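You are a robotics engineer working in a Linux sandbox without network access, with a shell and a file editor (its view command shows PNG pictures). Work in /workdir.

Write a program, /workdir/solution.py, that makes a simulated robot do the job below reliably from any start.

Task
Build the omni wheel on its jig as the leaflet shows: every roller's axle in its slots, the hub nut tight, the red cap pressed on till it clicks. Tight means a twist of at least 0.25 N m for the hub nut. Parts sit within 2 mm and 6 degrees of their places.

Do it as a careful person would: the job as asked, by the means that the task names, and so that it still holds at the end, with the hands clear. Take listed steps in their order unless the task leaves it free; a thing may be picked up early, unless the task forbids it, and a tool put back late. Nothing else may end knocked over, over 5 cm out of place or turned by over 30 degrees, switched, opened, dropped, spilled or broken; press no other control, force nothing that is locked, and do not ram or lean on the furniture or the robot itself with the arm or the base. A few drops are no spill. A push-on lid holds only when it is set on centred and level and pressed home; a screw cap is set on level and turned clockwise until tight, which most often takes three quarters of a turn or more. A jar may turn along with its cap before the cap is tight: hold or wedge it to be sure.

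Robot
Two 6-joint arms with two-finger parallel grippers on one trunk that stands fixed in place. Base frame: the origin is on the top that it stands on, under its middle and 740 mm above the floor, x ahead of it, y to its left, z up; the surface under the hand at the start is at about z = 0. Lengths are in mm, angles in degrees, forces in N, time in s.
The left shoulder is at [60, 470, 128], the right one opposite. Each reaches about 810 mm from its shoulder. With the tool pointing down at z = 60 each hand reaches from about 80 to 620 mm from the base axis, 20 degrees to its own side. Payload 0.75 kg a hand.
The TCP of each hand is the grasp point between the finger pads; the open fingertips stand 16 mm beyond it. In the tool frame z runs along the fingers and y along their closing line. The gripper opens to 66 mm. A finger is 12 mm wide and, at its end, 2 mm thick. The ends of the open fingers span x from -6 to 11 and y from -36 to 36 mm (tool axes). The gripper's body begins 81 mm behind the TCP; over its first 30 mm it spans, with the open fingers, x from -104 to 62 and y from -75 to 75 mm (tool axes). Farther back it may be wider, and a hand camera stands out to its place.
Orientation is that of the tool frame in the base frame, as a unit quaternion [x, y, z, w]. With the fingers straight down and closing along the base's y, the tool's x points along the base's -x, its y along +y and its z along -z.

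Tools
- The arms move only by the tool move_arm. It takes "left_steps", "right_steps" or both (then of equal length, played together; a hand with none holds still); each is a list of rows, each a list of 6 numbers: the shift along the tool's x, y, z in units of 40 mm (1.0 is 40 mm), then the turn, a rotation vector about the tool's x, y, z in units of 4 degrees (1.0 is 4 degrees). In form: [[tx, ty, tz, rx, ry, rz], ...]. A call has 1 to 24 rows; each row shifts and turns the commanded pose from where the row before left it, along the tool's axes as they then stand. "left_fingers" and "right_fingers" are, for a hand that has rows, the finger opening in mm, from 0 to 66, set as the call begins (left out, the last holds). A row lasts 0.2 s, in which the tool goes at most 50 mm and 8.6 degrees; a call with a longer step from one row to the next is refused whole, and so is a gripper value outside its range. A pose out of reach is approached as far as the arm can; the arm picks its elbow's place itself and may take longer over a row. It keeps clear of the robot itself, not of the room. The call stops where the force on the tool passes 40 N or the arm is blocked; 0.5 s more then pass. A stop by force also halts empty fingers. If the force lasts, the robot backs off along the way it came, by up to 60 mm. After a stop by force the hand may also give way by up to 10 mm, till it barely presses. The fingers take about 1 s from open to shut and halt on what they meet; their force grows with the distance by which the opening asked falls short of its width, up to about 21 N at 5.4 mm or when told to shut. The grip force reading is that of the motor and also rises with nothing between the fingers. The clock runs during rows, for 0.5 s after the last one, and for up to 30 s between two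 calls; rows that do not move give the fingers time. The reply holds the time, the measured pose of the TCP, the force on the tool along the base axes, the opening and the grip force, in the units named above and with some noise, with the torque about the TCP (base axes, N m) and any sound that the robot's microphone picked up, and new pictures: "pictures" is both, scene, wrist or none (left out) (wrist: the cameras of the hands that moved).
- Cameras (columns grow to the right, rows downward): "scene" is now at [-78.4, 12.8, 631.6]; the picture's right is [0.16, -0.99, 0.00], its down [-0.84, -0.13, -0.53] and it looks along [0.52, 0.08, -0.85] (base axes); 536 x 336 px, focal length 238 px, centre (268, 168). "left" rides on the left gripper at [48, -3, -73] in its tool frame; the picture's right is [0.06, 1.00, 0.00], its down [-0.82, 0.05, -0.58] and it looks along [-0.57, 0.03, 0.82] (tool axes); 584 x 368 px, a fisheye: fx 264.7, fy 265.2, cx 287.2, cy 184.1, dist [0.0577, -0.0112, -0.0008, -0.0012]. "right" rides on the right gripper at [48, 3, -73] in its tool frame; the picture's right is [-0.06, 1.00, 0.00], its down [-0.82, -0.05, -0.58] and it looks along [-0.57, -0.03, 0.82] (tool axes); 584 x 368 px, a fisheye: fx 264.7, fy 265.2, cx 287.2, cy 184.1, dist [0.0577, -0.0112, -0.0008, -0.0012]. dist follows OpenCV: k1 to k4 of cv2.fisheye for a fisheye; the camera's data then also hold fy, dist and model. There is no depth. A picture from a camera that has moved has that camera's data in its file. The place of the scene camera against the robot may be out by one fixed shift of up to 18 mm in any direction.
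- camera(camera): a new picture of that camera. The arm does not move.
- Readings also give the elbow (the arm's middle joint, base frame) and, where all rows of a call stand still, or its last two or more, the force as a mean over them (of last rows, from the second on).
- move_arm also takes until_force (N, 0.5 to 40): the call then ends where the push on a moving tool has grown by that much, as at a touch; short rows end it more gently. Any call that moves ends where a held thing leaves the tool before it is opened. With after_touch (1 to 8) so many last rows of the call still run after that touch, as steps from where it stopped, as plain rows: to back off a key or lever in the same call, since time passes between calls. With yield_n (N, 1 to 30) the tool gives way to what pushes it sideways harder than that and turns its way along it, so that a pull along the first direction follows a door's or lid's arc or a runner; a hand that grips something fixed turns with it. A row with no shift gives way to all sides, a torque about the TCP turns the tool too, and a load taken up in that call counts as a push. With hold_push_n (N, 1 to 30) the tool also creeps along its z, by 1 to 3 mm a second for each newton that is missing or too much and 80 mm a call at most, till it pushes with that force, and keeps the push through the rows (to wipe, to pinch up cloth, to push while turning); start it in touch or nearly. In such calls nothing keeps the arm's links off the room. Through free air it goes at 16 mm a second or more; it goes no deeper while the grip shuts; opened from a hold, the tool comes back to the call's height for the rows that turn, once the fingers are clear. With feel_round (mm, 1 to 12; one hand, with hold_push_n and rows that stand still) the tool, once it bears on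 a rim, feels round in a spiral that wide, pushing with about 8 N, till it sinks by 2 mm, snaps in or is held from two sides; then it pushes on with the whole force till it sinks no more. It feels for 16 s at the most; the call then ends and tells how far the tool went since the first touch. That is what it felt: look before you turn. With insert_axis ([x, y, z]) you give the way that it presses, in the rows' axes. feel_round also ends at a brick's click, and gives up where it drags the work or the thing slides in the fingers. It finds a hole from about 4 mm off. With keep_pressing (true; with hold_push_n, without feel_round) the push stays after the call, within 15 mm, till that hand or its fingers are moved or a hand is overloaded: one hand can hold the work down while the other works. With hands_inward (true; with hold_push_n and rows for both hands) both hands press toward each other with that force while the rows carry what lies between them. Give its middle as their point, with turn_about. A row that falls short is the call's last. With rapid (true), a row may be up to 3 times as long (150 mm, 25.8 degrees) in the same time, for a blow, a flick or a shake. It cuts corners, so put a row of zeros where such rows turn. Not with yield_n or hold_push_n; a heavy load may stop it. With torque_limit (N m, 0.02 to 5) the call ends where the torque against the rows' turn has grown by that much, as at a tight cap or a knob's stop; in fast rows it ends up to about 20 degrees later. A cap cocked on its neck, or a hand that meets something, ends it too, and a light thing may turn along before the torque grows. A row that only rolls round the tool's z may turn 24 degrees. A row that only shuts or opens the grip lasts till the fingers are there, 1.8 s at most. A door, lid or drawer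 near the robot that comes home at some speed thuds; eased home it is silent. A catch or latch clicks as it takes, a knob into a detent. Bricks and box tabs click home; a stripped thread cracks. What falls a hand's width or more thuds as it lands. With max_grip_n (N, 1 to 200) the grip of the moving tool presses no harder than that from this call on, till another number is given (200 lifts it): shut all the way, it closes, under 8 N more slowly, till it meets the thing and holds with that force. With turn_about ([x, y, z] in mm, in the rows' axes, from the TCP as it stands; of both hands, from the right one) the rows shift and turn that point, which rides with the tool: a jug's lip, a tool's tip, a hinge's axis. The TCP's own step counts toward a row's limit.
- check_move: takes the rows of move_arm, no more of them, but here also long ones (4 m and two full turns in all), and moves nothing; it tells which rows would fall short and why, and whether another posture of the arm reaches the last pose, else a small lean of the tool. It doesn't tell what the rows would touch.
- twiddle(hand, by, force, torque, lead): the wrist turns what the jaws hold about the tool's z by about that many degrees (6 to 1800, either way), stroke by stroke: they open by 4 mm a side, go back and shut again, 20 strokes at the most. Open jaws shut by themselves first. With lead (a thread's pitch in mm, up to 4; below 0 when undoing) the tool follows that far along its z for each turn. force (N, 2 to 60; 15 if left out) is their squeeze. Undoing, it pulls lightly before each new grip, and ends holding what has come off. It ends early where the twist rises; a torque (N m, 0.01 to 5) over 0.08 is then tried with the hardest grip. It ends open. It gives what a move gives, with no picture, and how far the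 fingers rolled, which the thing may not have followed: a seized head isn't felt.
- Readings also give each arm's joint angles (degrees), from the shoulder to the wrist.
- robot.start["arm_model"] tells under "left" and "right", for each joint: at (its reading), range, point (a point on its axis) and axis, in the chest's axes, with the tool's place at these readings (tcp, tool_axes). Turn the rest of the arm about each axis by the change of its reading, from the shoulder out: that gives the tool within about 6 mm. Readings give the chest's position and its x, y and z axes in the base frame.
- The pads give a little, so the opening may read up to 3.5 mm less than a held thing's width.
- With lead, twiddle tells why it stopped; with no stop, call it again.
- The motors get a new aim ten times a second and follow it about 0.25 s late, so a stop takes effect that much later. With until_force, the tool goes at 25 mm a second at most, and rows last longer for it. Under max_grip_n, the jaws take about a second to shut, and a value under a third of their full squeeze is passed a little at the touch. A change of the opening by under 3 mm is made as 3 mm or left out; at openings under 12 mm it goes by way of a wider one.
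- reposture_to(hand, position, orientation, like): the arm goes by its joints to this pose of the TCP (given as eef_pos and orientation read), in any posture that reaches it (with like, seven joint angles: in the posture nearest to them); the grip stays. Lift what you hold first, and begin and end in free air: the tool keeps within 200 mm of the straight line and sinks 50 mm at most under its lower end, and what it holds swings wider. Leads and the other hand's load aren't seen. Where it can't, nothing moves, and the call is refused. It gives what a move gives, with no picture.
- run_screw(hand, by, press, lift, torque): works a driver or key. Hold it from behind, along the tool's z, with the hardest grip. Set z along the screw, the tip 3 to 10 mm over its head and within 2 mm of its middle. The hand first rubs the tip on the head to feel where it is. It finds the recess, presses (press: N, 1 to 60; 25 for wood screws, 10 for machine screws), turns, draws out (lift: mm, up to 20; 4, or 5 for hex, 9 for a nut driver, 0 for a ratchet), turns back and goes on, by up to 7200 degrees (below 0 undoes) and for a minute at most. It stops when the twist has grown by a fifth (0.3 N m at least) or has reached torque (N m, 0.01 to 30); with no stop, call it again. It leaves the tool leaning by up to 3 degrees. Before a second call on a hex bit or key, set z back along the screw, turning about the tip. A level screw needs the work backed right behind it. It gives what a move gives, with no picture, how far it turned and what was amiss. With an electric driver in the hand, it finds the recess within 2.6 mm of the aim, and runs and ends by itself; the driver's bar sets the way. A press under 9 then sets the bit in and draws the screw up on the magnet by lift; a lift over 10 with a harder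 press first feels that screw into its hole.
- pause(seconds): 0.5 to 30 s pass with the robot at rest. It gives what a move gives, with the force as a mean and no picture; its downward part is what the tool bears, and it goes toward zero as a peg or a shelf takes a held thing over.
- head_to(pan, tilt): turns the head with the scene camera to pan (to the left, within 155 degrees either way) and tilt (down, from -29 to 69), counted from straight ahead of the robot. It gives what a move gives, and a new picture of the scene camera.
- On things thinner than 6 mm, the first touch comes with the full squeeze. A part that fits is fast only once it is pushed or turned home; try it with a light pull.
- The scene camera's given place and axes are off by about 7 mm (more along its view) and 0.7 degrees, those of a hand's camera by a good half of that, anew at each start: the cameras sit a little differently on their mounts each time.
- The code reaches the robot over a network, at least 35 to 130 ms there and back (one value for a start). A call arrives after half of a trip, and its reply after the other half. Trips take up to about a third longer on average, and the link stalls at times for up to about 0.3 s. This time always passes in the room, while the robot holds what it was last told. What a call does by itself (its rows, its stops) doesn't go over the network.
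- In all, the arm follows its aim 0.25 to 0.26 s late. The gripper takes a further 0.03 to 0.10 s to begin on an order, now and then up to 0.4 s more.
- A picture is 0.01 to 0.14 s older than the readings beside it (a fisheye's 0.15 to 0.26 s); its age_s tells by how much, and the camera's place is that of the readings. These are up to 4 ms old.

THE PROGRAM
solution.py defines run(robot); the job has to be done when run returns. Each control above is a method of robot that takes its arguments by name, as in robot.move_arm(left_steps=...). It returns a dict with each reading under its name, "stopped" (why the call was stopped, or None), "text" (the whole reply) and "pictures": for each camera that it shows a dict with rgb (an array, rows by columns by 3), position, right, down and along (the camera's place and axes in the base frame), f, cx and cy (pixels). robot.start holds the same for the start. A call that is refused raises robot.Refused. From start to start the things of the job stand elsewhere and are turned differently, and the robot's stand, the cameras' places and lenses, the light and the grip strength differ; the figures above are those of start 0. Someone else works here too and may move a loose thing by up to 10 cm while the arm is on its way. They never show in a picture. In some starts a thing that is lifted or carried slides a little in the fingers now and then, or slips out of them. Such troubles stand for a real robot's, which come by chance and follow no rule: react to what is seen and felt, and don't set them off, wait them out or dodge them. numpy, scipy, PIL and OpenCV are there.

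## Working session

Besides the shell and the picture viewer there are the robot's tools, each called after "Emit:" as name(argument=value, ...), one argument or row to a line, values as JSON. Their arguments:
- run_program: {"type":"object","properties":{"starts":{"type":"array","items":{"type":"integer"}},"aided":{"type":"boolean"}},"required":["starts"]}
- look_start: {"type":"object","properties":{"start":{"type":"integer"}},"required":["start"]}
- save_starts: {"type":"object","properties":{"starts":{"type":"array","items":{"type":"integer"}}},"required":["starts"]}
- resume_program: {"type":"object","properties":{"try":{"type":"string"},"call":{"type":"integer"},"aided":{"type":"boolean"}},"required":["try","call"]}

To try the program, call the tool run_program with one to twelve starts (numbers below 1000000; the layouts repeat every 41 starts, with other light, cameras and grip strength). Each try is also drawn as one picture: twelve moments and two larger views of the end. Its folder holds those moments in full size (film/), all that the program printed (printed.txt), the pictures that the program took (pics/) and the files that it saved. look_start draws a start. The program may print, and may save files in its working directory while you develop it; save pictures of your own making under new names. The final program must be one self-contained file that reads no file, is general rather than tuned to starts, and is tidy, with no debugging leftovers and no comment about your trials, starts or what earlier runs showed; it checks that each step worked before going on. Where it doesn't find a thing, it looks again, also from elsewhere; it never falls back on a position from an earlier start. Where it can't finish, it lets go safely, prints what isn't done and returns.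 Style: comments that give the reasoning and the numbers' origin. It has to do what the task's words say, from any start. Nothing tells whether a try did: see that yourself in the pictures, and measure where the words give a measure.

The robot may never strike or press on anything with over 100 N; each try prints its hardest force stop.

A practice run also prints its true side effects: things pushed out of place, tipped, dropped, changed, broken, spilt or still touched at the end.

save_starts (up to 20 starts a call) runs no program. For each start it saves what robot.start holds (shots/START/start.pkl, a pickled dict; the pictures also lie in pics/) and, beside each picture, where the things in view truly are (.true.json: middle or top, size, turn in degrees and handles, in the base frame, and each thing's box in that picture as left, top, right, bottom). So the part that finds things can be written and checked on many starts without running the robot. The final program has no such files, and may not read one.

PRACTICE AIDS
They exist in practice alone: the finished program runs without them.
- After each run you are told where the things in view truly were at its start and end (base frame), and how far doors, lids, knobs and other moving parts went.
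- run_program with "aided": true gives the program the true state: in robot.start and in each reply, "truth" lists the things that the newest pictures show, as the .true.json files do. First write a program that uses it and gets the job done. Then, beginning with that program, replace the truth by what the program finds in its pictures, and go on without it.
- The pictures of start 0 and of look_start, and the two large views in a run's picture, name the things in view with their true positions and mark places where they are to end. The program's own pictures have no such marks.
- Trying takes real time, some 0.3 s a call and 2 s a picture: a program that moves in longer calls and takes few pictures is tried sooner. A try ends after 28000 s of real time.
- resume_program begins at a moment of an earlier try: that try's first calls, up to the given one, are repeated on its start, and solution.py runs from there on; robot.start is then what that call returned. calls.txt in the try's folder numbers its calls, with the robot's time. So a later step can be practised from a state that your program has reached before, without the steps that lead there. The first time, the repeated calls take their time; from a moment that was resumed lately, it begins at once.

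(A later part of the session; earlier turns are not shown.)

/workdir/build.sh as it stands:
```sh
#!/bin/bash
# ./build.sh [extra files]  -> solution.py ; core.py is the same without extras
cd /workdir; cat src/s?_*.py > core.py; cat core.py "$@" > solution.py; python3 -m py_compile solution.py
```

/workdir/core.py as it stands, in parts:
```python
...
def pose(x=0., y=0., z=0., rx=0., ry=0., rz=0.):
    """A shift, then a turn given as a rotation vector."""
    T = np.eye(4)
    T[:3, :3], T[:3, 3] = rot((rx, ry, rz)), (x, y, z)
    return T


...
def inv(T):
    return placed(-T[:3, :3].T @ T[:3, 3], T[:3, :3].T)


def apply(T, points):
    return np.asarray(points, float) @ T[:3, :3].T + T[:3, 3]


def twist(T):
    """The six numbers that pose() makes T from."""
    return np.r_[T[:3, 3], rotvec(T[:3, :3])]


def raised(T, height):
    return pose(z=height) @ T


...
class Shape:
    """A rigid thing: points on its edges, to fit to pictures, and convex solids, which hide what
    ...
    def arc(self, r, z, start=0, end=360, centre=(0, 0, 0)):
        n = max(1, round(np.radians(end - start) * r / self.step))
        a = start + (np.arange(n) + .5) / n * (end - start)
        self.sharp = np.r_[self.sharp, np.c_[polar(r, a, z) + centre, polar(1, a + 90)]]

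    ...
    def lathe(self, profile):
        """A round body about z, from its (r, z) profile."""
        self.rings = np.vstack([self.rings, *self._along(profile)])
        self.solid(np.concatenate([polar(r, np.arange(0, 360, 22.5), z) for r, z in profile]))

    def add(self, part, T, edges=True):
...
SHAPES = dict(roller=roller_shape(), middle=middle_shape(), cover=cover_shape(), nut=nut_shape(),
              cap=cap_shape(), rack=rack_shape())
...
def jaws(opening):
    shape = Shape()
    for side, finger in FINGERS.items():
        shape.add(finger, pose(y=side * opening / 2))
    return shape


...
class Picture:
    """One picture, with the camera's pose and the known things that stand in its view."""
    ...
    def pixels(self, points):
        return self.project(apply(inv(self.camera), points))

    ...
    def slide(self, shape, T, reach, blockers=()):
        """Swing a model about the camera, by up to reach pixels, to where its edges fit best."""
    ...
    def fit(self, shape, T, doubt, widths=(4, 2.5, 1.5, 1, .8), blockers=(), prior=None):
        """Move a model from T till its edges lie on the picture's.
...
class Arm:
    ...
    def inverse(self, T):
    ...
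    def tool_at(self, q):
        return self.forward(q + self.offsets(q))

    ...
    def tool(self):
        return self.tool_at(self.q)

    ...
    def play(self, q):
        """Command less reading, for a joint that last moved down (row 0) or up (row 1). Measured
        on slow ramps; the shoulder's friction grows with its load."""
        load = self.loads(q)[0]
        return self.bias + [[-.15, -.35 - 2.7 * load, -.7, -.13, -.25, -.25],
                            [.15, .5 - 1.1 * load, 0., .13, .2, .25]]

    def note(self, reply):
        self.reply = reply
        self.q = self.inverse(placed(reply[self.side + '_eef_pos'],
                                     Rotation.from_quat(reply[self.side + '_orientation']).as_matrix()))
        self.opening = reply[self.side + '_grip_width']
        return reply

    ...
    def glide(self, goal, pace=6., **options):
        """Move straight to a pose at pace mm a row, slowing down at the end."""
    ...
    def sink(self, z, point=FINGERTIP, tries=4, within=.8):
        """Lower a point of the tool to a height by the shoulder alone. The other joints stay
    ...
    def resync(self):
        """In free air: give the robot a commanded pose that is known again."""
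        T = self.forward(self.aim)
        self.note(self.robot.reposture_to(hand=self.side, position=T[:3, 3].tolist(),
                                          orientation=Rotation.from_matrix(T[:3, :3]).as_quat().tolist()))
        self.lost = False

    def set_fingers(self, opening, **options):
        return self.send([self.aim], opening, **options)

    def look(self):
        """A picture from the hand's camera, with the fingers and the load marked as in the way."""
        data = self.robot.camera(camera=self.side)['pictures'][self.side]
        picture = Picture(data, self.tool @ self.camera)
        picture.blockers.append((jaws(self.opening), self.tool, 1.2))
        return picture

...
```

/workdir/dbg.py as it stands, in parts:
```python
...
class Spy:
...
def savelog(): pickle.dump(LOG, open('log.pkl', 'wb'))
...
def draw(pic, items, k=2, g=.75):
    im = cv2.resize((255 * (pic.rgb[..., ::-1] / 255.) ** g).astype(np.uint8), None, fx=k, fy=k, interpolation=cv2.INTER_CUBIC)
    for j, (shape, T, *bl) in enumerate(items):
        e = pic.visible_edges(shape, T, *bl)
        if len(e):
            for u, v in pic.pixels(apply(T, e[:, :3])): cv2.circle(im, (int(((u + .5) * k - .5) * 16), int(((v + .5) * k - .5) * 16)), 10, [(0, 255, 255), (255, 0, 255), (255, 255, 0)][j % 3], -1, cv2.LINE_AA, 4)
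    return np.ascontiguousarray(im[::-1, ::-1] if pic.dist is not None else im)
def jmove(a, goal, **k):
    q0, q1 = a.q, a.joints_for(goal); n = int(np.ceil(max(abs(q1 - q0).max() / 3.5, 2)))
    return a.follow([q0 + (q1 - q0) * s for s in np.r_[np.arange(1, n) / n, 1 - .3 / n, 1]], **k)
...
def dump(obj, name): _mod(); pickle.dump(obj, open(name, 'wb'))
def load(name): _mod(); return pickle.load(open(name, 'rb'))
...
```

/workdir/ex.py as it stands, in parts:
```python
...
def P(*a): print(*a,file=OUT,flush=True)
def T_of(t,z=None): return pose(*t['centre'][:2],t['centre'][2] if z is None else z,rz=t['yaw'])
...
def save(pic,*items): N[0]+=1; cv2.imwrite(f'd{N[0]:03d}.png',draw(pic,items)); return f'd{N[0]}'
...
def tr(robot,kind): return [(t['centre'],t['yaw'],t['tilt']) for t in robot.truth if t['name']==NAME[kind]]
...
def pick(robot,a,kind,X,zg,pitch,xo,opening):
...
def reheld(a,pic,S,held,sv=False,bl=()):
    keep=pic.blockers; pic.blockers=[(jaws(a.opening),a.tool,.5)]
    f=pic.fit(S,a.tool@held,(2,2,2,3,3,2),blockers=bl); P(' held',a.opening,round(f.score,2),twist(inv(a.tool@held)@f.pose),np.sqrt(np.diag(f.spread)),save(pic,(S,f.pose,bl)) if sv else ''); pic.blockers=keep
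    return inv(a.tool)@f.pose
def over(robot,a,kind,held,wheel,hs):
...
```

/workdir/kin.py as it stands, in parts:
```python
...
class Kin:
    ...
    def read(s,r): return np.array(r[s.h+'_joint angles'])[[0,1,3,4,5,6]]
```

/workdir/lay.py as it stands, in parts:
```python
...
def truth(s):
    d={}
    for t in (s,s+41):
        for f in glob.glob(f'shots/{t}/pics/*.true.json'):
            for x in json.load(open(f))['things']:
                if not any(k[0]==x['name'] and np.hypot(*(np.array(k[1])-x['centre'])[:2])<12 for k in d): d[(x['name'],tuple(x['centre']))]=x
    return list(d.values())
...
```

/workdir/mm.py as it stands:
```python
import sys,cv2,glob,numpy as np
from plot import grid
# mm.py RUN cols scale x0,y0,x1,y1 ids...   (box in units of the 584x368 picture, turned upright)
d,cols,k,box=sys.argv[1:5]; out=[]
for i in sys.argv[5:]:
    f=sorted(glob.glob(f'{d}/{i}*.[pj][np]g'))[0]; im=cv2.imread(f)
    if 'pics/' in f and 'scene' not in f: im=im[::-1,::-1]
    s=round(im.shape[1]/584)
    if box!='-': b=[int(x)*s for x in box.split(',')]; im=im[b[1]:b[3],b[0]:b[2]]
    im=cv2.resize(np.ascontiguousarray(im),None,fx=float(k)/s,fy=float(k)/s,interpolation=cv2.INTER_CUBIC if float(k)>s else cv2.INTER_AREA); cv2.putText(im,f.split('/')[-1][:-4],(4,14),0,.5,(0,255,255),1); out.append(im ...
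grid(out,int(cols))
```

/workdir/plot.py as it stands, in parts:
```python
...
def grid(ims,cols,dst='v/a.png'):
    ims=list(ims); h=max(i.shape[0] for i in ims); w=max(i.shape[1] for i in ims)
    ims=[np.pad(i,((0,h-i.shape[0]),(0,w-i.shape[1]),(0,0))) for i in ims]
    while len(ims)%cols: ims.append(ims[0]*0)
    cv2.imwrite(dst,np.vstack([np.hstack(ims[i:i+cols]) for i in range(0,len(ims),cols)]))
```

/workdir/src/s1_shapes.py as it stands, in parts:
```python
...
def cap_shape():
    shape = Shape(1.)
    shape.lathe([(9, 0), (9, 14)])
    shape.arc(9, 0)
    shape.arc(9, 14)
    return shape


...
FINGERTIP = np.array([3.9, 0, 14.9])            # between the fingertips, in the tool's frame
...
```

```bash
cd /workdir && cut -c1-230 runs/016_start1/out.txt
```

```text
2 158.3 [0.18, 0.0, 0.08] [-0.7, 0.2, 0.9] 36.5 32.5 [([250.0, 100.0, 98.0], 89.0, 0)] (-92.0, 0) []
4 156.4 [0.19, 0.03, 0.01] [0.3, 0.2, 1.1] 36.5 33.3 [([250.0, 100.0, 98.0], 87.0, 0)] (-92.0, 0) []
6 154.0 [0.2, 0.04, 0.03] [-0.6, 0.4, 1.3] 36.5 32.6 [([250.0, 100.0, 98.0], 85.0, 0)] (-92.0, 0) []
8 152.3 [0.13, 0.05, 0.03] [-0.4, 0.8, 1.6] 36.5 32.8 [([250.0, 100.0, 98.0], 83.0, 0)] (-92.0, 0) []
10 150.4 [0.13, 0.02, 0.05] [-0.2, 1.6, 0.2] 36.5 33.5 [([250.0, 100.0, 98.0], 81.0, 0)] (-92.0, 0) []
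12 148.3 [0.07, 0.0, 0.05] [-0.7, -0.2, -0.2] 36.5 33.0 [([250.0, 100.0, 98.0], 79.0, 0)] (-92.0, 0) []
14 146.1 [0.08, -0.01, 0.07] [-1.3, 1.0, 0.1] 36.5 32.6 [([250.0, 100.0, 98.0], 77.0, 0)] (-93.0, 0) []
16 144.6 [0.09, -0.03, 0.13] [-0.5, 1.2, -0.2] 36.5 33.1 [([250.0, 100.0, 98.0], 75.0, 0)] (-93.0, 0) []
19 142.0 [0.07, -0.04, 0.23] [-1.3, 0.8, 0.8] 36.5 33.3 [([250.0, 100.0, 98.0], 73.0, 0)] (-93.0, 0) []
22 139.3 [-0.27, -0.19, 0.35] [-2.0, 4.1, -2.3] 36.5 32.8 [([250.0, 100.0, 98.0], 70.0, 0)] (-93.0, 0) []
25 136.6 [0.1, -0.04, 0.44] [-0.9, 0.1, 0.0] 36.5 33.0 [([250.0, 100.0, 98.0], 67.0, 0)] (-93.0, 0) []
28 133.6 [0.18, -0.02, 0.46] [-0.6, -0.1, 1.5] 36.5 33.1 [([250.0, 100.0, 98.0], 66.0, 0)] (-93.0, 0) []
31 130.4 [0.13, -0.05, 0.43] [-0.6, 0.1, -0.1] 36.8 32.6 [([250.0, 100.0, 98.0], 66.0, 0)] (-93.0, 0) []
34 127.5 [0.14, -0.02, 0.33] [-0.9, -1.7, -0.4] 36.8 33.3 [([250.0, 100.0, 98.0], 66.0, 0)] (-93.0, 0) []
37 123.9 [-0.13, -0.12, 0.28] [-2.5, 2.6, -0.5] 36.8 33.1 [([250.0, 100.0, 98.0], 66.0, 0)] (-93.0, 0) []
40 120.6 [-0.14, -0.09, 0.19] [-2.2, 4.0, -0.1] 36.5 33.1 [([250.0, 100.0, 98.0], 66.0, 0)] (-93.0, 0) []
43 117.5 [-0.18, -0.09, 0.09] [-2.8, 3.8, 0.9] 36.0 31.2 [([250.0, 100.0, 98.0], 66.0, 0)] (-93.0, 0) []
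46 114.7 [-0.08, -0.07, 0.22] [-2.0, 1.9, 1.1] 35.7 31.1 [([250.0, 100.0, 98.0], 66.0, 0)] (-93.0, 0) []
52 109.7 [-0.19, -0.12, 0.48] [-1.9, 2.6, 1.1] 35.7 30.2 [([250.0, 100.0, 98.0], 65.0, 0)] (-93.0, 0) []
58 104.1 [-0.08, -0.14, 0.52] [-3.2, 1.7, 0.9] 36.0 31.7 [([250.0, 100.0, 98.0], 63.0, 0)] (-93.0, 0) []
64 97.7 [0.03, 0.04, 0.46] [-1.5, -1.6, 0.5] 36.5 33.1 [([250.0, 100.0, 98.0], 63.0, 0)] (-93.0, 0) []
70 90.8 [-0.01, 0.03, 0.19] [-2.0, -2.8, 4.5] 35.4 29.0 [([250.0, 100.0, 98.0], 63.0, 0)] (-93.0, 0) []
68 91.7 [-0.1, 0.11, 0.0] [-1.6, -1.8, 0.3] 35.4 29.8 [([251.0, 100.0, 98.0], 64.0, 0)] (-92.0, 0) []
66 93.7 [0.26, 0.22, -0.02] [-1.8, -2.9, 3.0] 35.4 29.4 [([251.0, 100.0, 98.0], 66.0, 0)] (-90.0, 0) []
64 95.2 [-0.12, -0.01, -0.08] [-4.0, 1.9, -0.8] 35.4 29.5 [([251.0, 100.0, 99.0], 68.0, 1)] (-89.0, 1) []
dict_keys(['stopped', 'text', 't', 'left_eef_pos', 'left_orientation', 'left_force', 'left_mean force', 'left_wrist_torque', 'left_grip_width', 'left_grasp_force', 'left_joint angles', 'left_elbow', 'right_eef_pos', 'right_orienta
```

```bash
cd /workdir && cat > e10.py <<'EOF'
def run(robot):
  try:
    robot=Spy(robot); A,wheel,held,truth=load('/workdir/runs/015_start1/state.pkl'); cal=A['left'].calibration
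    for x in A.values(): x.robot=robot
    a=A['left']; a.note(robot.start); a.aim=a.q+a.play(a.q).mean(0); a.set_fingers(50); a.glide(raised(a.tool,50),8); a.resync()
    cal.spread[32,32]+=9
    wheel.add(SHAPES['nut'],pose(z=92.8)); S=SHAPES['cap']
    X=T_of(truth['thread cap'],0); w=a.inverse(X@pose(z=150,ry=180))[0]
    for yaw,pitch,z in((0,0,40),(0,-25,30),(0,25,25)):
        jmove(a,pose(*X[:3,3])@pose(z=z+60,rz=w+yaw)@pose(ry=180+pitch)@pose(-3,0,-14.9)); a.glide(pose(*X[:3,3])@pose(z=z,rz=w+yaw)@pose(ry=180+pitch)@pose(-3,0,-14.9),8); pic=a.look()
        f=pic.fit(S,pic.slide(S,X,30),(5,5,2,1,1,.1)); P(f.score,twist(f.pose),save(pic,(S,f.pose)))
        a.glide(raised(a.tool,60),10)
    held=pick(robot,a,'cap',X,3,0,2,40)
    goal,st,held=over(robot,a,'cap',held,wheel,(135,120)); p=held[:3,3]; z0=apply(goal(0),p)[2]
    dump((A,wheel,held,truth,goal(0)),'state.pkl'); P('calls',robot.n)
    for z in (116,113,110,107,104,101,98): a.sink(z+z0,p,tries=1); pic=a.look(); P(' down',z,*st(),tr(robot,'cap'),a.reply['text'].split('\n')[-2:]); reheld(a,pic,S,held,True)
  finally: savelog()
EOF
./build.sh dbg.py ex.py e10.py
```

```text
(no output)
```

Emit:
resume_program(
  try="016_start1",
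  call=224,
  aided=true,
)

```text
start 1: the program ran to its end; ended at 506 s after 62 calls; force stops 2, the hardest at 45 N; side effects: ow cap is still touched; picture: runs/017_start1/film.png
truly, at the start (base frame, mm): rubber roller middle [134.0, 135.0, 12.0], turned -8.0 degrees; rubber roller middle [353.0, 98.0, 12.0], turned -161.0 degrees; rubber roller middle [22.0, 279.0, 12.0], turned 9.0 degrees; rubber roller middle [363.0, 184.0, 12.0], turned -171.0 degrees; rubber roller middle [476.0, 435.0, 12.0], turned 104.0 degrees; rubber roller middle [227.0, -8.0, 12.0], turned 171.0 degrees; rubber roller middle [101.0, 51.0, 12.0], turned 52.0 degrees; rubber roller middle [93.0, -128.0, 12.0], turned -44.0 degrees; rubber roller middle [407.0, -222.0, 12.0], turned -178.0 degrees; rubber roller middle [334.0, -179.0, 12.0], turned 86.0 degrees; middle plate middle [331.0, 410.0, 18.0], turned -22.0 degrees; cover plate middle [211.0, -319.0, 9.0], turned 100.0 degrees; hub nut middle [379.0, 36.0, 6.0], turned 88.0 degrees; thread cap middle [236.0, 192.0, 7.0], turned 26.0 degrees; roller rack middle [290.0, -70.0, 10.0], turned -90.0 degrees; hub plate middle [248.0, 100.0, 66.0], turned -90.0 degrees
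truly, at the end (base frame, mm): rubber roller middle [134.0, 135.0, 12.0], turned -8.0 degrees; rubber roller middle [353.0, 98.0, 12.0], turned -161.0 degrees; rubber roller middle [22.0, 279.0, 12.0], turned 9.0 degrees; rubber roller middle [363.0, 184.0, 12.0], turned -171.0 degrees; rubber roller middle [476.0, 435.0, 12.0], turned 104.0 degrees; rubber roller middle [227.0, -8.0, 12.0], turned 171.0 degrees; rubber roller middle [101.0, 51.0, 12.0], turned 52.0 degrees; rubber roller middle [93.0, -128.0, 12.0], turned -44.0 degrees; rubber roller middle [407.0, -222.0, 12.0], turned -178.0 degrees; rubber roller middle [334.0, -179.0, 12.0], turned 86.0 degrees; middle plate middle [250.0, 100.0, 65.0], turned -90.0 degrees; cover plate middle [248.0, 98.0, 83.0], turned 126.0 degrees; hub nut middle [250.0, 100.0, 98.0], turned 71.0 degrees; thread cap middle [250.0, 99.0, 114.0], turned 27.0 degrees; hub plate middle [248.0, 100.0, 66.0], turned -89.0 degrees; roller rack middle [290.0, -70.0, 10.0], turned -90.0 degrees
  [22] STOP stopped in row 7 (left hand): the force on the tool passed its limit at 45 N (the readings are from after the stop); the commanded pose is now the mea
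  [29] STOP stopped in row 11 (left hand): the force on the tool passed its limit at 40 N (the readings are from after the stop); the commanded pose is now the me
```

```bash
cd /workdir && cut -c1-260 runs/017_start1/out.txt; rm -f v/a.png; python3 mm.py runs/017_start1 3 2.5 212,60,372,220 d001 d002 d003 d006 d009 d012
```

```text
0.9400972127914429 [235.41 188.53  -1.93  -1.83   0.1   25.72] d1
0.7967623472213745 [235.01 189.82  -2.29   0.26   0.5   25.42] d2
0.9779197573661804 [235.01 189.12  -1.44  -1.11   0.51  25.98] d3
cap 0.92 [-2.07 -2.78 -2.74 -1.57  0.35 -0.23] d4
 again 0.9 [ 0.32 -0.82 -0.86 -1.01  0.04  0.  ] d5
 sink calls 4
 grasp err [ 4.35 -2.81 -1.18  0.18  0.11  2.65]
 held 16.8 0.83 [ 0.58 -0.9  -3.9  -1.99 -0.82  0.  ] [0.27 0.38 0.86 1.18 1.33 2.  ] d6
 slack 36.11878192377196 [-63.29  26.16  72.32   0.79  85.88  -0.69]
 held 16.8 0.85 [ 0.1  -0.26 -0.55 -0.06 -0.31 -0.  ] [0.26 0.38 0.86 1.19 1.29 2.  ] 
 hub 0.82 847 [-0.14  0.63  0.37  0.33 -0.13  0.43] True
d7
 held 16.8 0.84 [ 0.01 -0.17 -0.09 -0.33 -0.09  0.  ] [0.26 0.38 0.88 1.18 1.29 2.  ] 
 hub 0.86 804 [-0.23  0.94  0.41  0.37 -0.09 -0.06] True
d8
 hover [ -0.28  -0.18 119.51  -0.61   0.19   0.36] [0.2, 0.5, -1.1] [-0.13, -0.04, 0.01] 48
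calls 48
 down 116 [  0.07  -0.73 116.7   -0.54   0.07   0.72] [2.6, -5.0, 2.2] [0.13, 0.04, -0.02] 50 [([249.0, 100.0, 129.0], 26.0, 4)] ['head pan, tilt: [7.1, 61.5]', 'stops so far: 2, the hardest at 45 N']
 held 16.8 0.86 [ 0.   -0.01 -0.07  0.33 -0.    0.  ] [0.26 0.39 0.87 1.18 1.29 2.  ] d9
 down 113 [ -0.34  -0.24 112.78  -0.02   0.13   0.98] [1.9, -2.9, -0.1] [0.12, 0.05, -0.03] 52 [([249.0, 100.0, 125.0], 26.0, 5)] ['head pan, tilt: [7.1, 61.5]', 'stops so far: 2, the hardest at 45 N']
 held 16.8 0.88 [-0.02  0.02 -0.13  0.36  0.07  0.  ] [0.26 0.38 0.86 1.15 1.27 2.  ] d10
 down 110 [  0.47  -1.11 111.48  -0.08   0.2    1.4 ] [1.9, -1.6, 0.3] [-0.11, 0.0, 0.0] 54 [([250.0, 100.0, 123.0], 26.0, 5)] ['head pan, tilt: [7.1, 61.5]', 'stops so far: 2, the hardest at 45 N']
 held 16.8 0.83 [-0.02 -0.01 -0.17  0.37  0.2  -0.  ] [0.26 0.38 0.87 1.19 1.29 2.  ] d11
 down 107 [  0.57  -0.89 108.66   0.24   0.13   1.66] [-0.4, 0.2, 0.1] [0.07, 0.02, -0.02] 56 [([250.0, 100.0, 121.0], 27.0, 5)] ['head pan, tilt: [7.1, 61.5]', 'stops so far: 2, the hardest at 45 N']
 held 16.8 0.86 [-0.03  0.03 -0.06  0.48  0.19  0.  ] [0.26 0.38 0.85 1.18 1.29 2.  ] d12
 down 104 [  0.49  -1.33 103.94   0.75   0.18   1.92] [1.3, -0.1, 0.2] [0.09, 0.07, -0.06] 58 [([250.0, 100.0, 116.0], 27.0, 5)] ['head pan, tilt: [7.1, 61.5]', 'stops so far: 2, the hardest at 45 N']
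 held 16.8 0.88 [-0.05  0.05 -0.06  0.3   0.18  0.  ] [0.26 0.38 0.85 1.16 1.29 2.  ] d13
 down 101 [  0.44  -1.45 102.53   0.91   0.13   2.17] [1.7, -1.8, 5.0] [0.16, 0.03, -0.05] 60 [([250.0, 100.0, 114.0], 27.0, 6)] ['head pan, tilt: [7.1, 61.5]', 'stops so far: 2, the hardest at 45 N']
 held 16.8 0.89 [-0.09  0.02 -0.03  0.27  0.36  0.  ] [0.26 0.38 0.85 1.16 1.28 2.  ] d14
 down 98 [  0.37  -1.63 102.33   0.92   0.12   2.48] [-1.9, 3.1, 4.2] [-0.07, -0.06, -0.02] 62 [([250.0, 99.0, 114.0], 27.0, 6)] ['head pan, tilt: [7.1, 61.5]', 'stops so far: 2, the hardest at 45 N']
 held 16.8 0.87 [-0.11  0.01 -0.03  0.06  0.75  0.  ] [0.26 0.38 0.85 1.19 1.29 2.  ] d15
```

View /workdir/v/a.png

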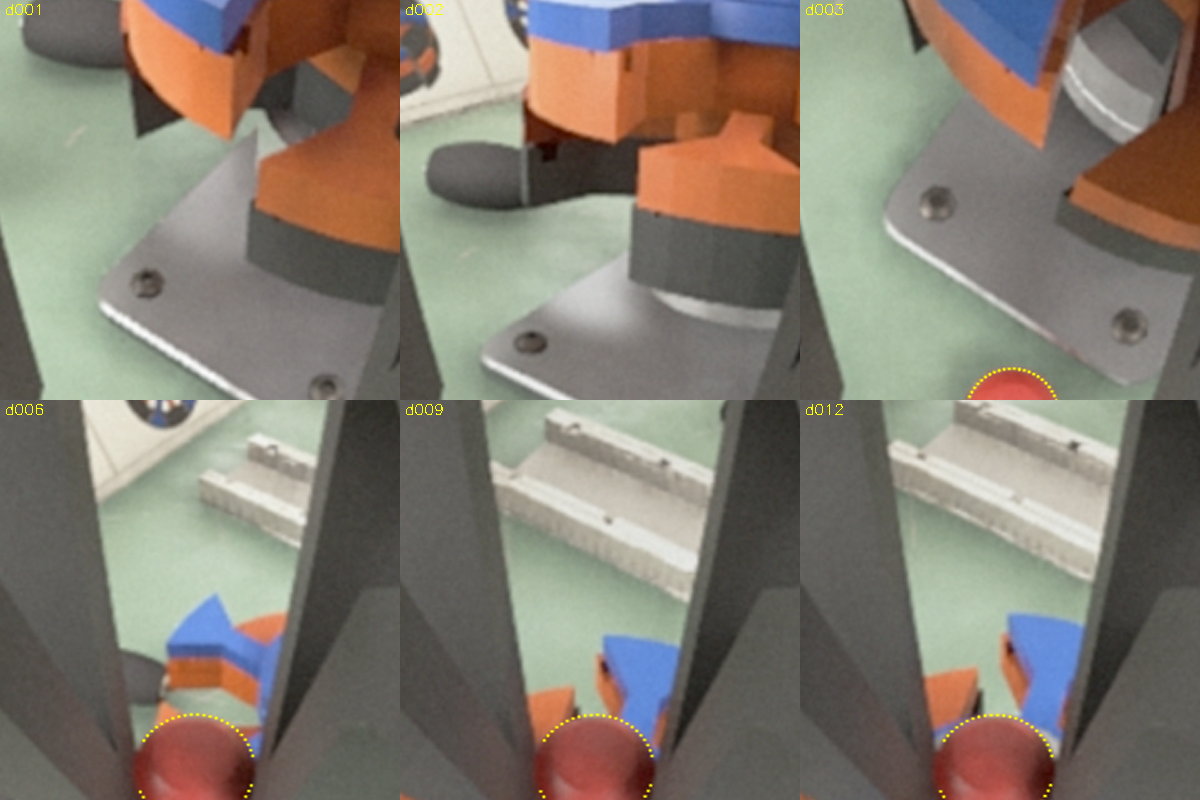

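```bash
cd /workdir && rm -f v/a.png; ls runs/017_start1/pics | grep -v json | head -30 | tr '\n' ' '; python3 mm.py runs/017_start1 3 4 242,190,342,290 d001 d002 d003 d005 d006 d015
```

```text
265_left.png 273_left.png 277_left.png 282_left.png 286_left.png 288_left.png 303_left.png 308_left.png 317_left.png 319_left.png 321_left.png 323_left.png 325_left.png 327_left.png 329_left.png 331_left.png 
```

View /workdir/v/a.png

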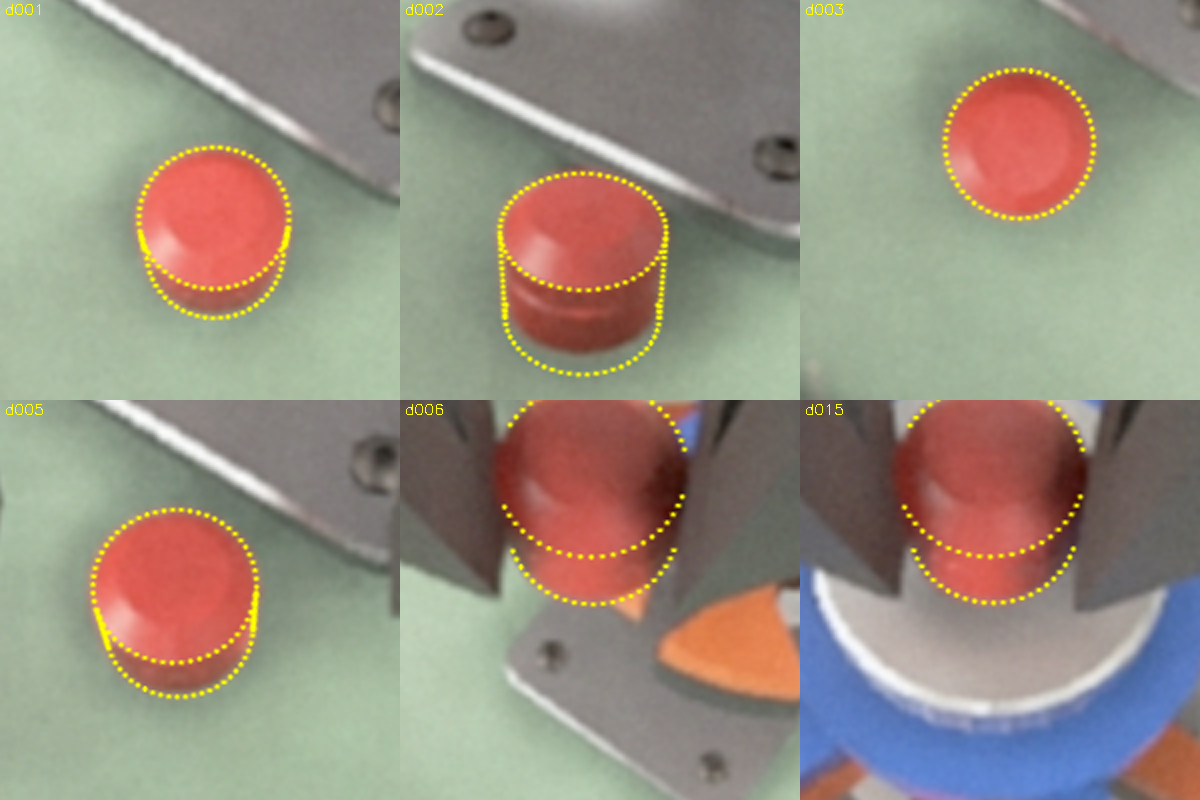

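```bash
cd /workdir && cat > dev.py <<'EOF'
import json,glob,pickle,sys
exec(open('/workdir/core.py').read())
_src=open('/workdir/dbg.py').read(); exec(_src)
from plot import grid
def loadp(f):
    d=json.load(open(f[:-4]+'.json')); d['rgb']=cv2.imread(f)[...,::-1].copy(); return d
class FakeRobot:
    def __init__(s,n): s.start=pickle.load(open(f'/workdir/shots/{n}/start.pkl','rb'))
    Refused=Exception
class U(pickle.Unpickler):
    def find_class(s,m,n):
        return globals()[n] if n in('Arm','Calibration','Shape','Picture','Fit','Job','Hand','Thing') else super().find_class(m,n)
def unp(f): return U(open(f,'rb')).load()
EOF
cat runs/017_start1/pics/273_left.json | head -c 600; cat > f9.py <<'EOF'
exec(open('dev.py').read())
A,wheel,held,truth,g0=unp('runs/017_start1/state.pkl'); a=A['left']; cal=a.calibration
pics=[]
for n in (265,273,277,282,286):
    d=loadp(f'runs/017_start1/pics/{n}_left.png'); pic=Picture(d); q=a.inverse(pic.given@inv(a.mount)); pic.camera=a.tool_at(q)@a.camera; pic.blockers.append((jaws(40 if n>280 else 50),a.tool_at(q),1.2))
    f=pic.fit(wheel,pic.slide(wheel,cal.hub,10),(3,3,3,1,1,3)); print(n,f.score,f.count,twist(inv(cal.hub)@f.pose),np.sqrt(np.diag(f.spread)))
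    pics.append(pic)
def cap(r,zs,rt,h,rb):
    s=Shape(1.); s.lathe([(rb,0),(r,zs),(rt,h)]); s.arc(rb,0); s.arc(r,zs); s.arc(rt,h); return s
res=[]
for r in (8.8,9,9.2):
  for zs in (11,11.5,12,12.5):
    for rt in (5.5,6,6.5,7):
      for rb in (r,r-.5,r-1):
        S=cap(r,zs,rt,14,rb); sc=[];zz=[]
        for pic in pics:
            f=pic.fit(S,pic.slide(S,pose(235,189,0),10),(3,3,1,.1,.1,.1)); sc.append(f.score); zz.append(f.pose[2,3])
        res.append((np.mean(sc),r,zs,rt,rb,np.round(zz,1)))
res.sort(key=lambda x:-x[0])
for x in res[:8]: print(x)
S=cap(*res[0][1:4],14,res[0][4]); ims=[]
for pic in pics:
    f=pic.fit(S,pic.slide(S,pose(235,189,0),10),(3,3,1,.1,.1,.1)); im=draw(pic,[(S,f.pose)],6); u,v=pic.pixels(apply(f.pose,(0,0,7))); u,v=int((583-u)*6),int((367-v)*6); ims.append(im[v-160:v+160,u-160:u+160])
grid(ims,3)
EOF
rm -f v/a.png; ./build.sh; python3 f9.py
```

```text
{"position": [211.4, 230.3, 122.6], "right": [0.8333, 0.5526, 0.0166], "down": [0.445, -0.6882, 0.5729], "along": [0.328, -0.47, -0.8195], "f": 264.7, "cx": 287.2, "cy": 184.1, "fy": 265.2, "dist": [0.0577, -0.0112, -0.0008, -0.0012], "model": "fisheye", "age_s": 0.185}265 0.7996301054954529 883 [ 0.22 -0.49  0.49 -0.29 -0.06 -3.91] [0.14 0.17 0.15 0.11 0.1  0.06]
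273 0.8452765941619873 410 [-0.35  1.51  1.25  0.22 -0.18 -3.06] [0.31 0.32 0.19 0.19 0.18 0.18]
277 0.8080833554267883 586 [-0.26  0.25 -0.52 -0.45 -0.26 -2.56] [0.36 0.39 0.08 0.13 0.14 0.28]
282 0.8212065100669861 285 [-1.55  1.79  1.59  1.33  1.53 -1.35] [0.29 0.27 0.33 0.22 0.23 0.19]
286 0.8435149788856506 506 [ 0.42  1.    1.51 -0.08 -0.25 -1.45] [0.33 0.35 0.21 0.19 0.18 0.16]
(np.float64(0.7722488880157471), 9.2, 11, 6, 8.7, array([-1. , -0. , -0. , -0.7, -0.2]))
(np.float64(0.7681034982204438), 9, 11, 6, 9, array([-0.9,  0.5, -0. ,  0. ,  0.1]))
(np.float64(0.7674873352050782), 9, 11, 6, 8.5, array([-0.9,  0.9,  0.8, -0. ,  0.4]))
(np.float64(0.7668498575687408), 9, 11.5, 6, 8.5, array([-0.9,  0.7,  0.3, -0.1,  0.3]))
(np.float64(0.7661222755908966), 8.8, 11, 6, 8.3, array([-0.9,  1.8,  1.7,  0.6,  1. ]))
(np.float64(0.7654701888561248), 9.2, 11, 6, 9.2, array([-1. , -0.4, -0.9, -0.7, -0.5]))
(np.float64(0.7632408201694488), 9.2, 11.5, 6, 9.2, array([-1.1, -0.7, -1.4, -0.8, -0.7]))
(np.float64(0.7625136911869049), 9, 11.5, 6, 9, array([-1. ,  0.2, -0.4, -0.1, -0. ]))
```

View /workdir/v/a.png

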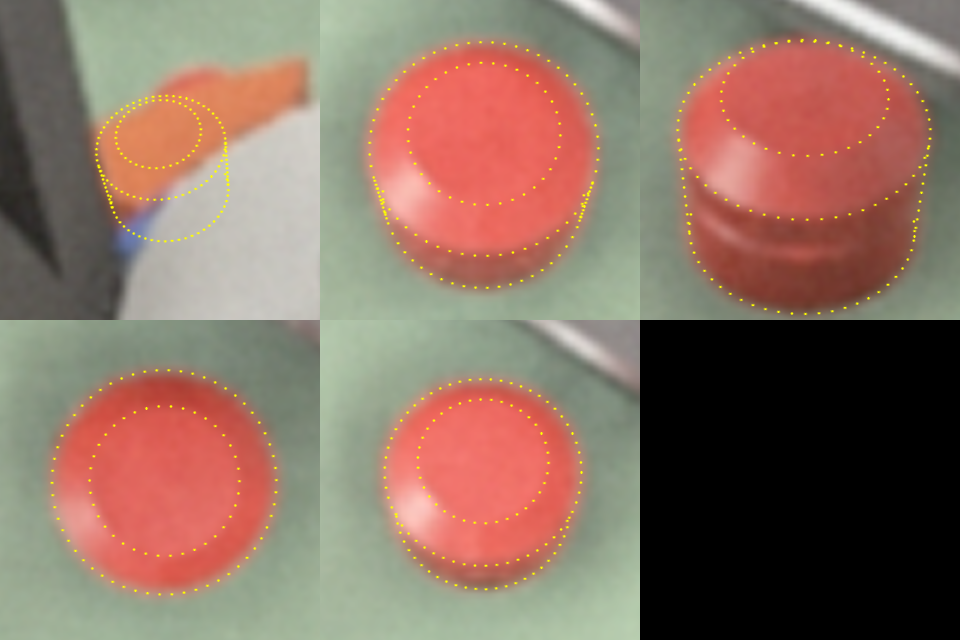

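```bash
cd /workdir && python3 - <<'EOF'
s=open('src/s1_shapes.py').read()
s=s.replace("""    shape.lathe([(9, 0), (9, 14)])
    shape.arc(9, 0)
    shape.arc(9, 14)
""","""    profile = [(9, 0), (9, 11), (6, 14)]
    shape.lathe(profile)
    for r, z in profile:
        shape.arc(r, z)
""")
open('src/s1_shapes.py','w').write(s)
EOF
tail -3 runs/017_start1/calls.txt; cat > e11.py <<'EOF'
def run(robot):
  try:
    robot=Spy(robot); A,wheel,held,truth,g0=load('/workdir/runs/017_start1/state.pkl'); cal=A['left'].calibration
    for x in A.values(): x.robot=robot
    a=A['left']; a.note(robot.start); S=SHAPES['cap']; held=held@pose(z=3.5)
    for k in range(3): held=reheld(a,a.look(),S,held,True)
    for k in range(16):
        r=a.note(robot.move_arm(left_steps=[[0,0,1.5/40,0,0,0],[0]*6,[0]*6])); pic=a.look(); held=reheld(a,pic,S,held)
        P(k,apply(a.tool,FINGERTIP),twist(inv(cal.hub)@a.tool@held)[:5],r['left_force'],tr(robot,'cap'),r['text'].split('\n')[-3:],set(r)-set(robot.start))
        if r['stopped'] or 'click' in r['text']: P(r['text']); break
  finally: savelog()
EOF
./build.sh dbg.py ex.py e11.py
```

```text
284 504.4 s camera
285 505.9 s move_arm
286 505.9 s camera
```

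Emit:
resume_program(
  try="017_start1",
  call=286,
  aided=true,
)

```text
start 1: the program ran to its end; ended at 526 s after 35 calls; force stops 2, the hardest at 45 N; side effects: ow nut is still touched; ow cap is still touched; picture: runs/018_start1/film.png
truly, at the start (base frame, mm): rubber roller middle [134.0, 135.0, 12.0], turned -8.0 degrees; rubber roller middle [353.0, 98.0, 12.0], turned -161.0 degrees; rubber roller middle [22.0, 279.0, 12.0], turned 9.0 degrees; rubber roller middle [363.0, 184.0, 12.0], turned -171.0 degrees; rubber roller middle [476.0, 435.0, 12.0], turned 104.0 degrees; rubber roller middle [227.0, -8.0, 12.0], turned 171.0 degrees; rubber roller middle [101.0, 51.0, 12.0], turned 52.0 degrees; rubber roller middle [93.0, -128.0, 12.0], turned -44.0 degrees; rubber roller middle [407.0, -222.0, 12.0], turned -178.0 degrees; rubber roller middle [334.0, -179.0, 12.0], turned 86.0 degrees; middle plate middle [331.0, 410.0, 18.0], turned -22.0 degrees; cover plate middle [211.0, -319.0, 9.0], turned 100.0 degrees; hub nut middle [379.0, 36.0, 6.0], turned 88.0 degrees; thread cap middle [236.0, 192.0, 7.0], turned 26.0 degrees; roller rack middle [290.0, -70.0, 10.0], turned -90.0 degrees; hub plate middle [248.0, 100.0, 66.0], turned -90.0 degrees
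truly, at the end (base frame, mm): rubber roller middle [134.0, 135.0, 12.0], turned -8.0 degrees; rubber roller middle [353.0, 98.0, 12.0], turned -161.0 degrees; rubber roller middle [22.0, 279.0, 12.0], turned 9.0 degrees; rubber roller middle [363.0, 184.0, 12.0], turned -171.0 degrees; rubber roller middle [476.0, 435.0, 12.0], turned 104.0 degrees; rubber roller middle [227.0, -8.0, 12.0], turned 171.0 degrees; rubber roller middle [101.0, 51.0, 12.0], turned 52.0 degrees; rubber roller middle [93.0, -128.0, 12.0], turned -44.0 degrees; rubber roller middle [407.0, -222.0, 12.0], turned -178.0 degrees; rubber roller middle [334.0, -179.0, 12.0], turned 86.0 degrees; middle plate middle [250.0, 99.0, 65.0], turned -90.0 degrees; cover plate middle [249.0, 98.0, 83.0], turned 126.0 degrees; hub nut middle [250.0, 100.0, 98.0], turned 71.0 degrees; thread cap middle [251.0, 99.0, 113.0], turned 26.0 degrees; hub plate middle [248.0, 100.0, 66.0], turned -90.0 degrees; roller rack middle [290.0, -70.0, 10.0], turned -90.0 degrees
```

```bash
cd /workdir && cut -c1-300 runs/018_start1/out.txt
```

```text
 held 16.8 0.76 [-0.25  1.37  1.04  3.82  0.54  0.  ] [0.26 0.42 0.77 1.07 1.27 2.  ] d1
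 held 16.8 0.78 [-0.05  0.29  0.37  0.75  0.03 -0.  ] [0.27 0.43 0.75 1.05 1.3  2.  ] d2
 held 16.8 0.75 [-0.02  0.08  0.11  0.05  0.22  0.  ] [0.26 0.43 0.75 1.06 1.26 2.  ] d3
 held 16.8 0.77 [ 0.02  0.01  0.03  0.01 -0.42  0.  ] [0.27 0.42 0.74 1.05 1.3  2.  ] 
0 [245.29 101.42 112.02] [ -0.44   0.3  107.78   2.63  -6.83] [-0.6, 1.8, 4.4] [([250.0, 99.0, 115.0], 27.0, 5)] ['chest axes: [[1.0, 0.0, 0.0], [0.0, 1.0, 0.0], [0.0, 0.0, 1.0]]', 'head pan, tilt: [7.1, 61.5]', 'stops so far: 2, the hardest at 45 N'] {'left_mean force', 'right_mean force', "left jo
 held 16.8 0.76 [-0.01 -0.05 -0.12  0.11  0.43  0.  ] [0.26 0.43 0.74 1.05 1.26 2.  ] 
1 [245.51 101.18 112.  ] [ -0.67   0.6  107.66   3.23  -6.61] [-0.5, 0.8, 6.7] [([250.0, 99.0, 114.0], 27.0, 5)] ['chest axes: [[1.0, 0.0, 0.0], [0.0, 1.0, 0.0], [0.0, 0.0, 1.0]]', 'head pan, tilt: [7.1, 61.5]', 'stops so far: 2, the hardest at 45 N'] {'left_mean force', 'right_mean force', "left jo
 held 16.8 0.77 [-0.04  0.08  0.17  0.16  0.16  0.  ] [0.27 0.43 0.74 1.06 1.31 2.  ] 
2 [245.72 100.77 112.09] [ -0.83   0.97 107.93   3.38  -6.66] [2.3, -3.5, 10.5] [([251.0, 99.0, 114.0], 28.0, 5)] ['chest axes: [[1.0, 0.0, 0.0001], [0.0, 1.0, 0.0], [-0.0001, 0.0, 1.0]]', 'head pan, tilt: [7.1, 61.5]', 'stops so far: 2, the hardest at 45 N'] {'left_mean force', 'right_mean force', 
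 held 16.8 0.74 [ 0.02  0.    0.05 -0.31 -0.14 -0.  ] [0.27 0.43 0.76 1.06 1.31 2.  ] 
3 [245.75 100.66 111.98] [ -0.89   1.07 107.88   2.98  -6.19] [0.7, -1.8, 10.8] [([251.0, 99.0, 114.0], 27.0, 5)] ['chest axes: [[1.0, 0.0, 0.0001], [0.0, 1.0, 0.0], [-0.0001, 0.0, 1.0]]', 'head pan, tilt: [7.1, 61.5]', 'stops so far: 2, the hardest at 45 N'] {'left_mean force', 'right_mean force', 
 held 16.8 0.77 [-0.02 -0.05 -0.09 -0.12 -0.09  0.  ] [0.27 0.42 0.74 1.06 1.3  2.  ] 
4 [245.94 100.33 111.88] [ -1.07   1.45 107.69   2.93  -5.95] [1.0, -2.2, 12.4] [([251.0, 98.0, 114.0], 27.0, 5)] ['chest axes: [[1.0, 0.0, 0.0001], [0.0, 1.0, 0.0], [-0.0001, 0.0, 1.0]]', 'head pan, tilt: [7.1, 61.5]', 'stops so far: 2, the hardest at 45 N'] {'left_mean force', 'right_mean force', 
 held 16.8 0.77 [ 0.04  0.04  0.09  0.04 -0.24 -0.  ] [0.27 0.43 0.75 1.06 1.31 2.  ] 
5 [245.77 100.58 111.65] [ -0.94   1.17 107.58   2.51  -5.74] [2.6, -1.8, 14.6] [([251.0, 99.0, 114.0], 27.0, 5)] ['chest axes: [[1.0, 0.0, 0.0001], [0.0, 1.0, 0.0], [-0.0001, 0.0, 1.0]]', 'head pan, tilt: [7.1, 61.5]', 'stops so far: 2, the hardest at 45 N'] {'left_mean force', 'right_mean force', 
 held 16.8 0.75 [-0.03 -0.05 -0.12 -0.05  0.28  0.  ] [0.27 0.43 0.75 1.06 1.3  2.  ] 
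6 [245.79 100.74 111.54] [ -0.95   1.08 107.35   2.86  -5.36] [1.0, -1.6, 15.1] [([251.0, 99.0, 114.0], 27.0, 5)] ['chest axes: [[1.0, 0.0, 0.0001], [0.0, 1.0, 0.0], [-0.0001, 0.0, 1.0]]', 'head pan, tilt: [7.1, 61.5]', 'stops so far: 2, the hardest at 45 N'] {'left_mean force', 'right_mean force', 
 held 16.8 0.77 [-0.02  0.02  0.04  0.11  0.22 -0.  ] [0.27 0.43 0.75 1.05 1.31 2.  ] 
7 [245.75 100.78 111.1 ] [ -0.91   1.05 106.98   2.95  -5.01] [0.9, -1.2, 18.1] [([251.0, 99.0, 114.0], 27.0, 4)] ['chest axes: [[1.0, 0.0, 0.0001], [0.0, 1.0, 0.0], [-0.0001, 0.0, 1.0]]', 'head pan, tilt: [7.1, 61.5]', 'stops so far: 2, the hardest at 45 N'] {'left_mean force', 'right_mean force', 
 held 16.8 0.8 [ 0.01  0.02  0.1  -0.87 -0.35 -0.  ] [0.28 0.42 0.74 1.06 1.34 2.  ] 
8 [245.67 100.93 110.58] [ -0.83   0.89 106.58   2.19  -3.75] [0.8, -1.7, 18.0] [([251.0, 99.0, 113.0], 27.0, 3)] ['head pan, tilt: [7.1, 61.5]', 'heard: snap', 'stops so far: 2, the hardest at 45 N'] {'left_mean force', 'heard', 'right_mean force', "left joints allow a turn about the tool's z of"}
 held 16.8 0.8 [-0.02  0.02  0.19 -0.66 -0.06 -0.  ] [0.28 0.4  0.74 1.05 1.33 2.  ] 
9 [245.86 100.61 110.58] [ -1.     1.22 106.78   2.    -2.78] [-0.3, 0.7, 19.7] [([251.0, 99.0, 113.0], 27.0, 3)] ['chest axes: [[1.0, 0.0, 0.0002], [0.0, 1.0, 0.0], [-0.0002, 0.0, 1.0]]', 'head pan, tilt: [7.1, 61.5]', 'stops so far: 2, the hardest at 45 N'] {'left_mean force', 'right_mean force', 
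 held 16.8 0.79 [-0.03 -0.06 -0.04 -0.22 -0.06 -0.  ] [0.28 0.4  0.74 1.06 1.34 2.  ] 
10 [245.89 100.36 110.56] [ -1.05   1.55 106.73   1.73  -2.18] [-1.1, 1.0, 21.1] [([251.0, 99.0, 113.0], 27.0, 2)] ['chest axes: [[1.0, 0.0, 0.0002], [0.0, 1.0, 0.0001], [-0.0002, -0.0001, 1.0]]', 'head pan, tilt: [7.1, 61.5]', 'stops so far: 2, the hardest at 45 N'] {'left_mean force', 'right_mean 
 held 16.8 0.77 [ 0.04 -0.01  0.06 -0.21 -0.05 -0.  ] [0.28 0.4  0.75 1.06 1.35 2.  ] 
11 [245.8  100.61 110.45] [ -1.01   1.29 106.69   1.59  -1.69] [-0.2, 1.4, 23.1] [([251.0, 99.0, 113.0], 27.0, 2)] ['chest axes: [[1.0, 0.0, 0.0002], [0.0, 1.0, 0.0001], [-0.0002, -0.0001, 1.0]]', 'head pan, tilt: [7.1, 61.5]', 'stops so far: 2, the hardest at 45 N'] {'left_mean force', 'right_mean 
 held 16.8 0.82 [-0.04  0.03  0.19 -0.32  0.21 -0.  ] [0.28 0.39 0.72 1.05 1.33 2.  ] 
12 [245.73 100.9  110.03] [ -0.9    1.01 106.48   1.65  -1.09] [-0.3, 0.8, 22.3] [([251.0, 99.0, 113.0], 27.0, 2)] ['chest axes: [[1.0, 0.0, 0.0002], [0.0, 1.0, 0.0001], [-0.0002, -0.0001, 1.0]]', 'head pan, tilt: [7.1, 61.5]', 'stops so far: 2, the hardest at 45 N'] {'left_mean force', 'right_mean 
 held 16.8 0.78 [ 0.15  0.25  0.9  -0.21 -0.73  0.  ] [0.27 0.39 0.74 1.06 1.32 2.  ] 
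13 [245.95 100.85 108.82] [ -1.16   0.78 106.18   0.6   -0.84] [-0.1, 1.1, 23.7] [([250.0, 99.0, 113.0], 26.0, 1)] ['chest axes: [[1.0, 0.0, 0.0002], [0.0, 1.0, 0.0001], [-0.0002, -0.0001, 1.0]]', 'head pan, tilt: [7.1, 61.5]', 'stops so far: 2, the hardest at 45 N'] {'left_mean force', 'right_mean 
 held 16.8 0.78 [-0.01  0.15  0.33 -0.24 -0.17  0.  ] [0.27 0.39 0.74 1.06 1.32 2.  ] 
14 [245.98 100.84 108.7 ] [ -1.11   0.67 106.41   0.19  -0.47] [-0.9, 1.8, 25.4] [([250.0, 99.0, 113.0], 26.0, 1)] ['chest axes: [[1.0, 0.0, 0.0002], [0.0, 1.0, 0.0001], [-0.0002, -0.0001, 1.0]]', 'head pan, tilt: [7.1, 61.5]', 'stops so far: 2, the hardest at 45 N'] {'left_mean force', 'right_mean 
 held 16.8 0.78 [-0.01 -0.03 -0.05  0.16  0.17 -0.  ] [0.27 0.39 0.73 1.05 1.31 2.  ] 
15 [246.11 100.83 108.69] [ -1.24   0.71 106.35   0.35  -0.52] [-3.3, 2.2, 27.3] [([251.0, 99.0, 113.0], 26.0, 1)] ['chest axes: [[1.0, 0.0, 0.0002], [0.0, 1.0, 0.0001], [-0.0002, -0.0001, 1.0]]', 'head pan, tilt: [7.1, 61.5]', 'stops so far: 2, the hardest at 45 N'] {'left_mean force', 'right_mean 
```

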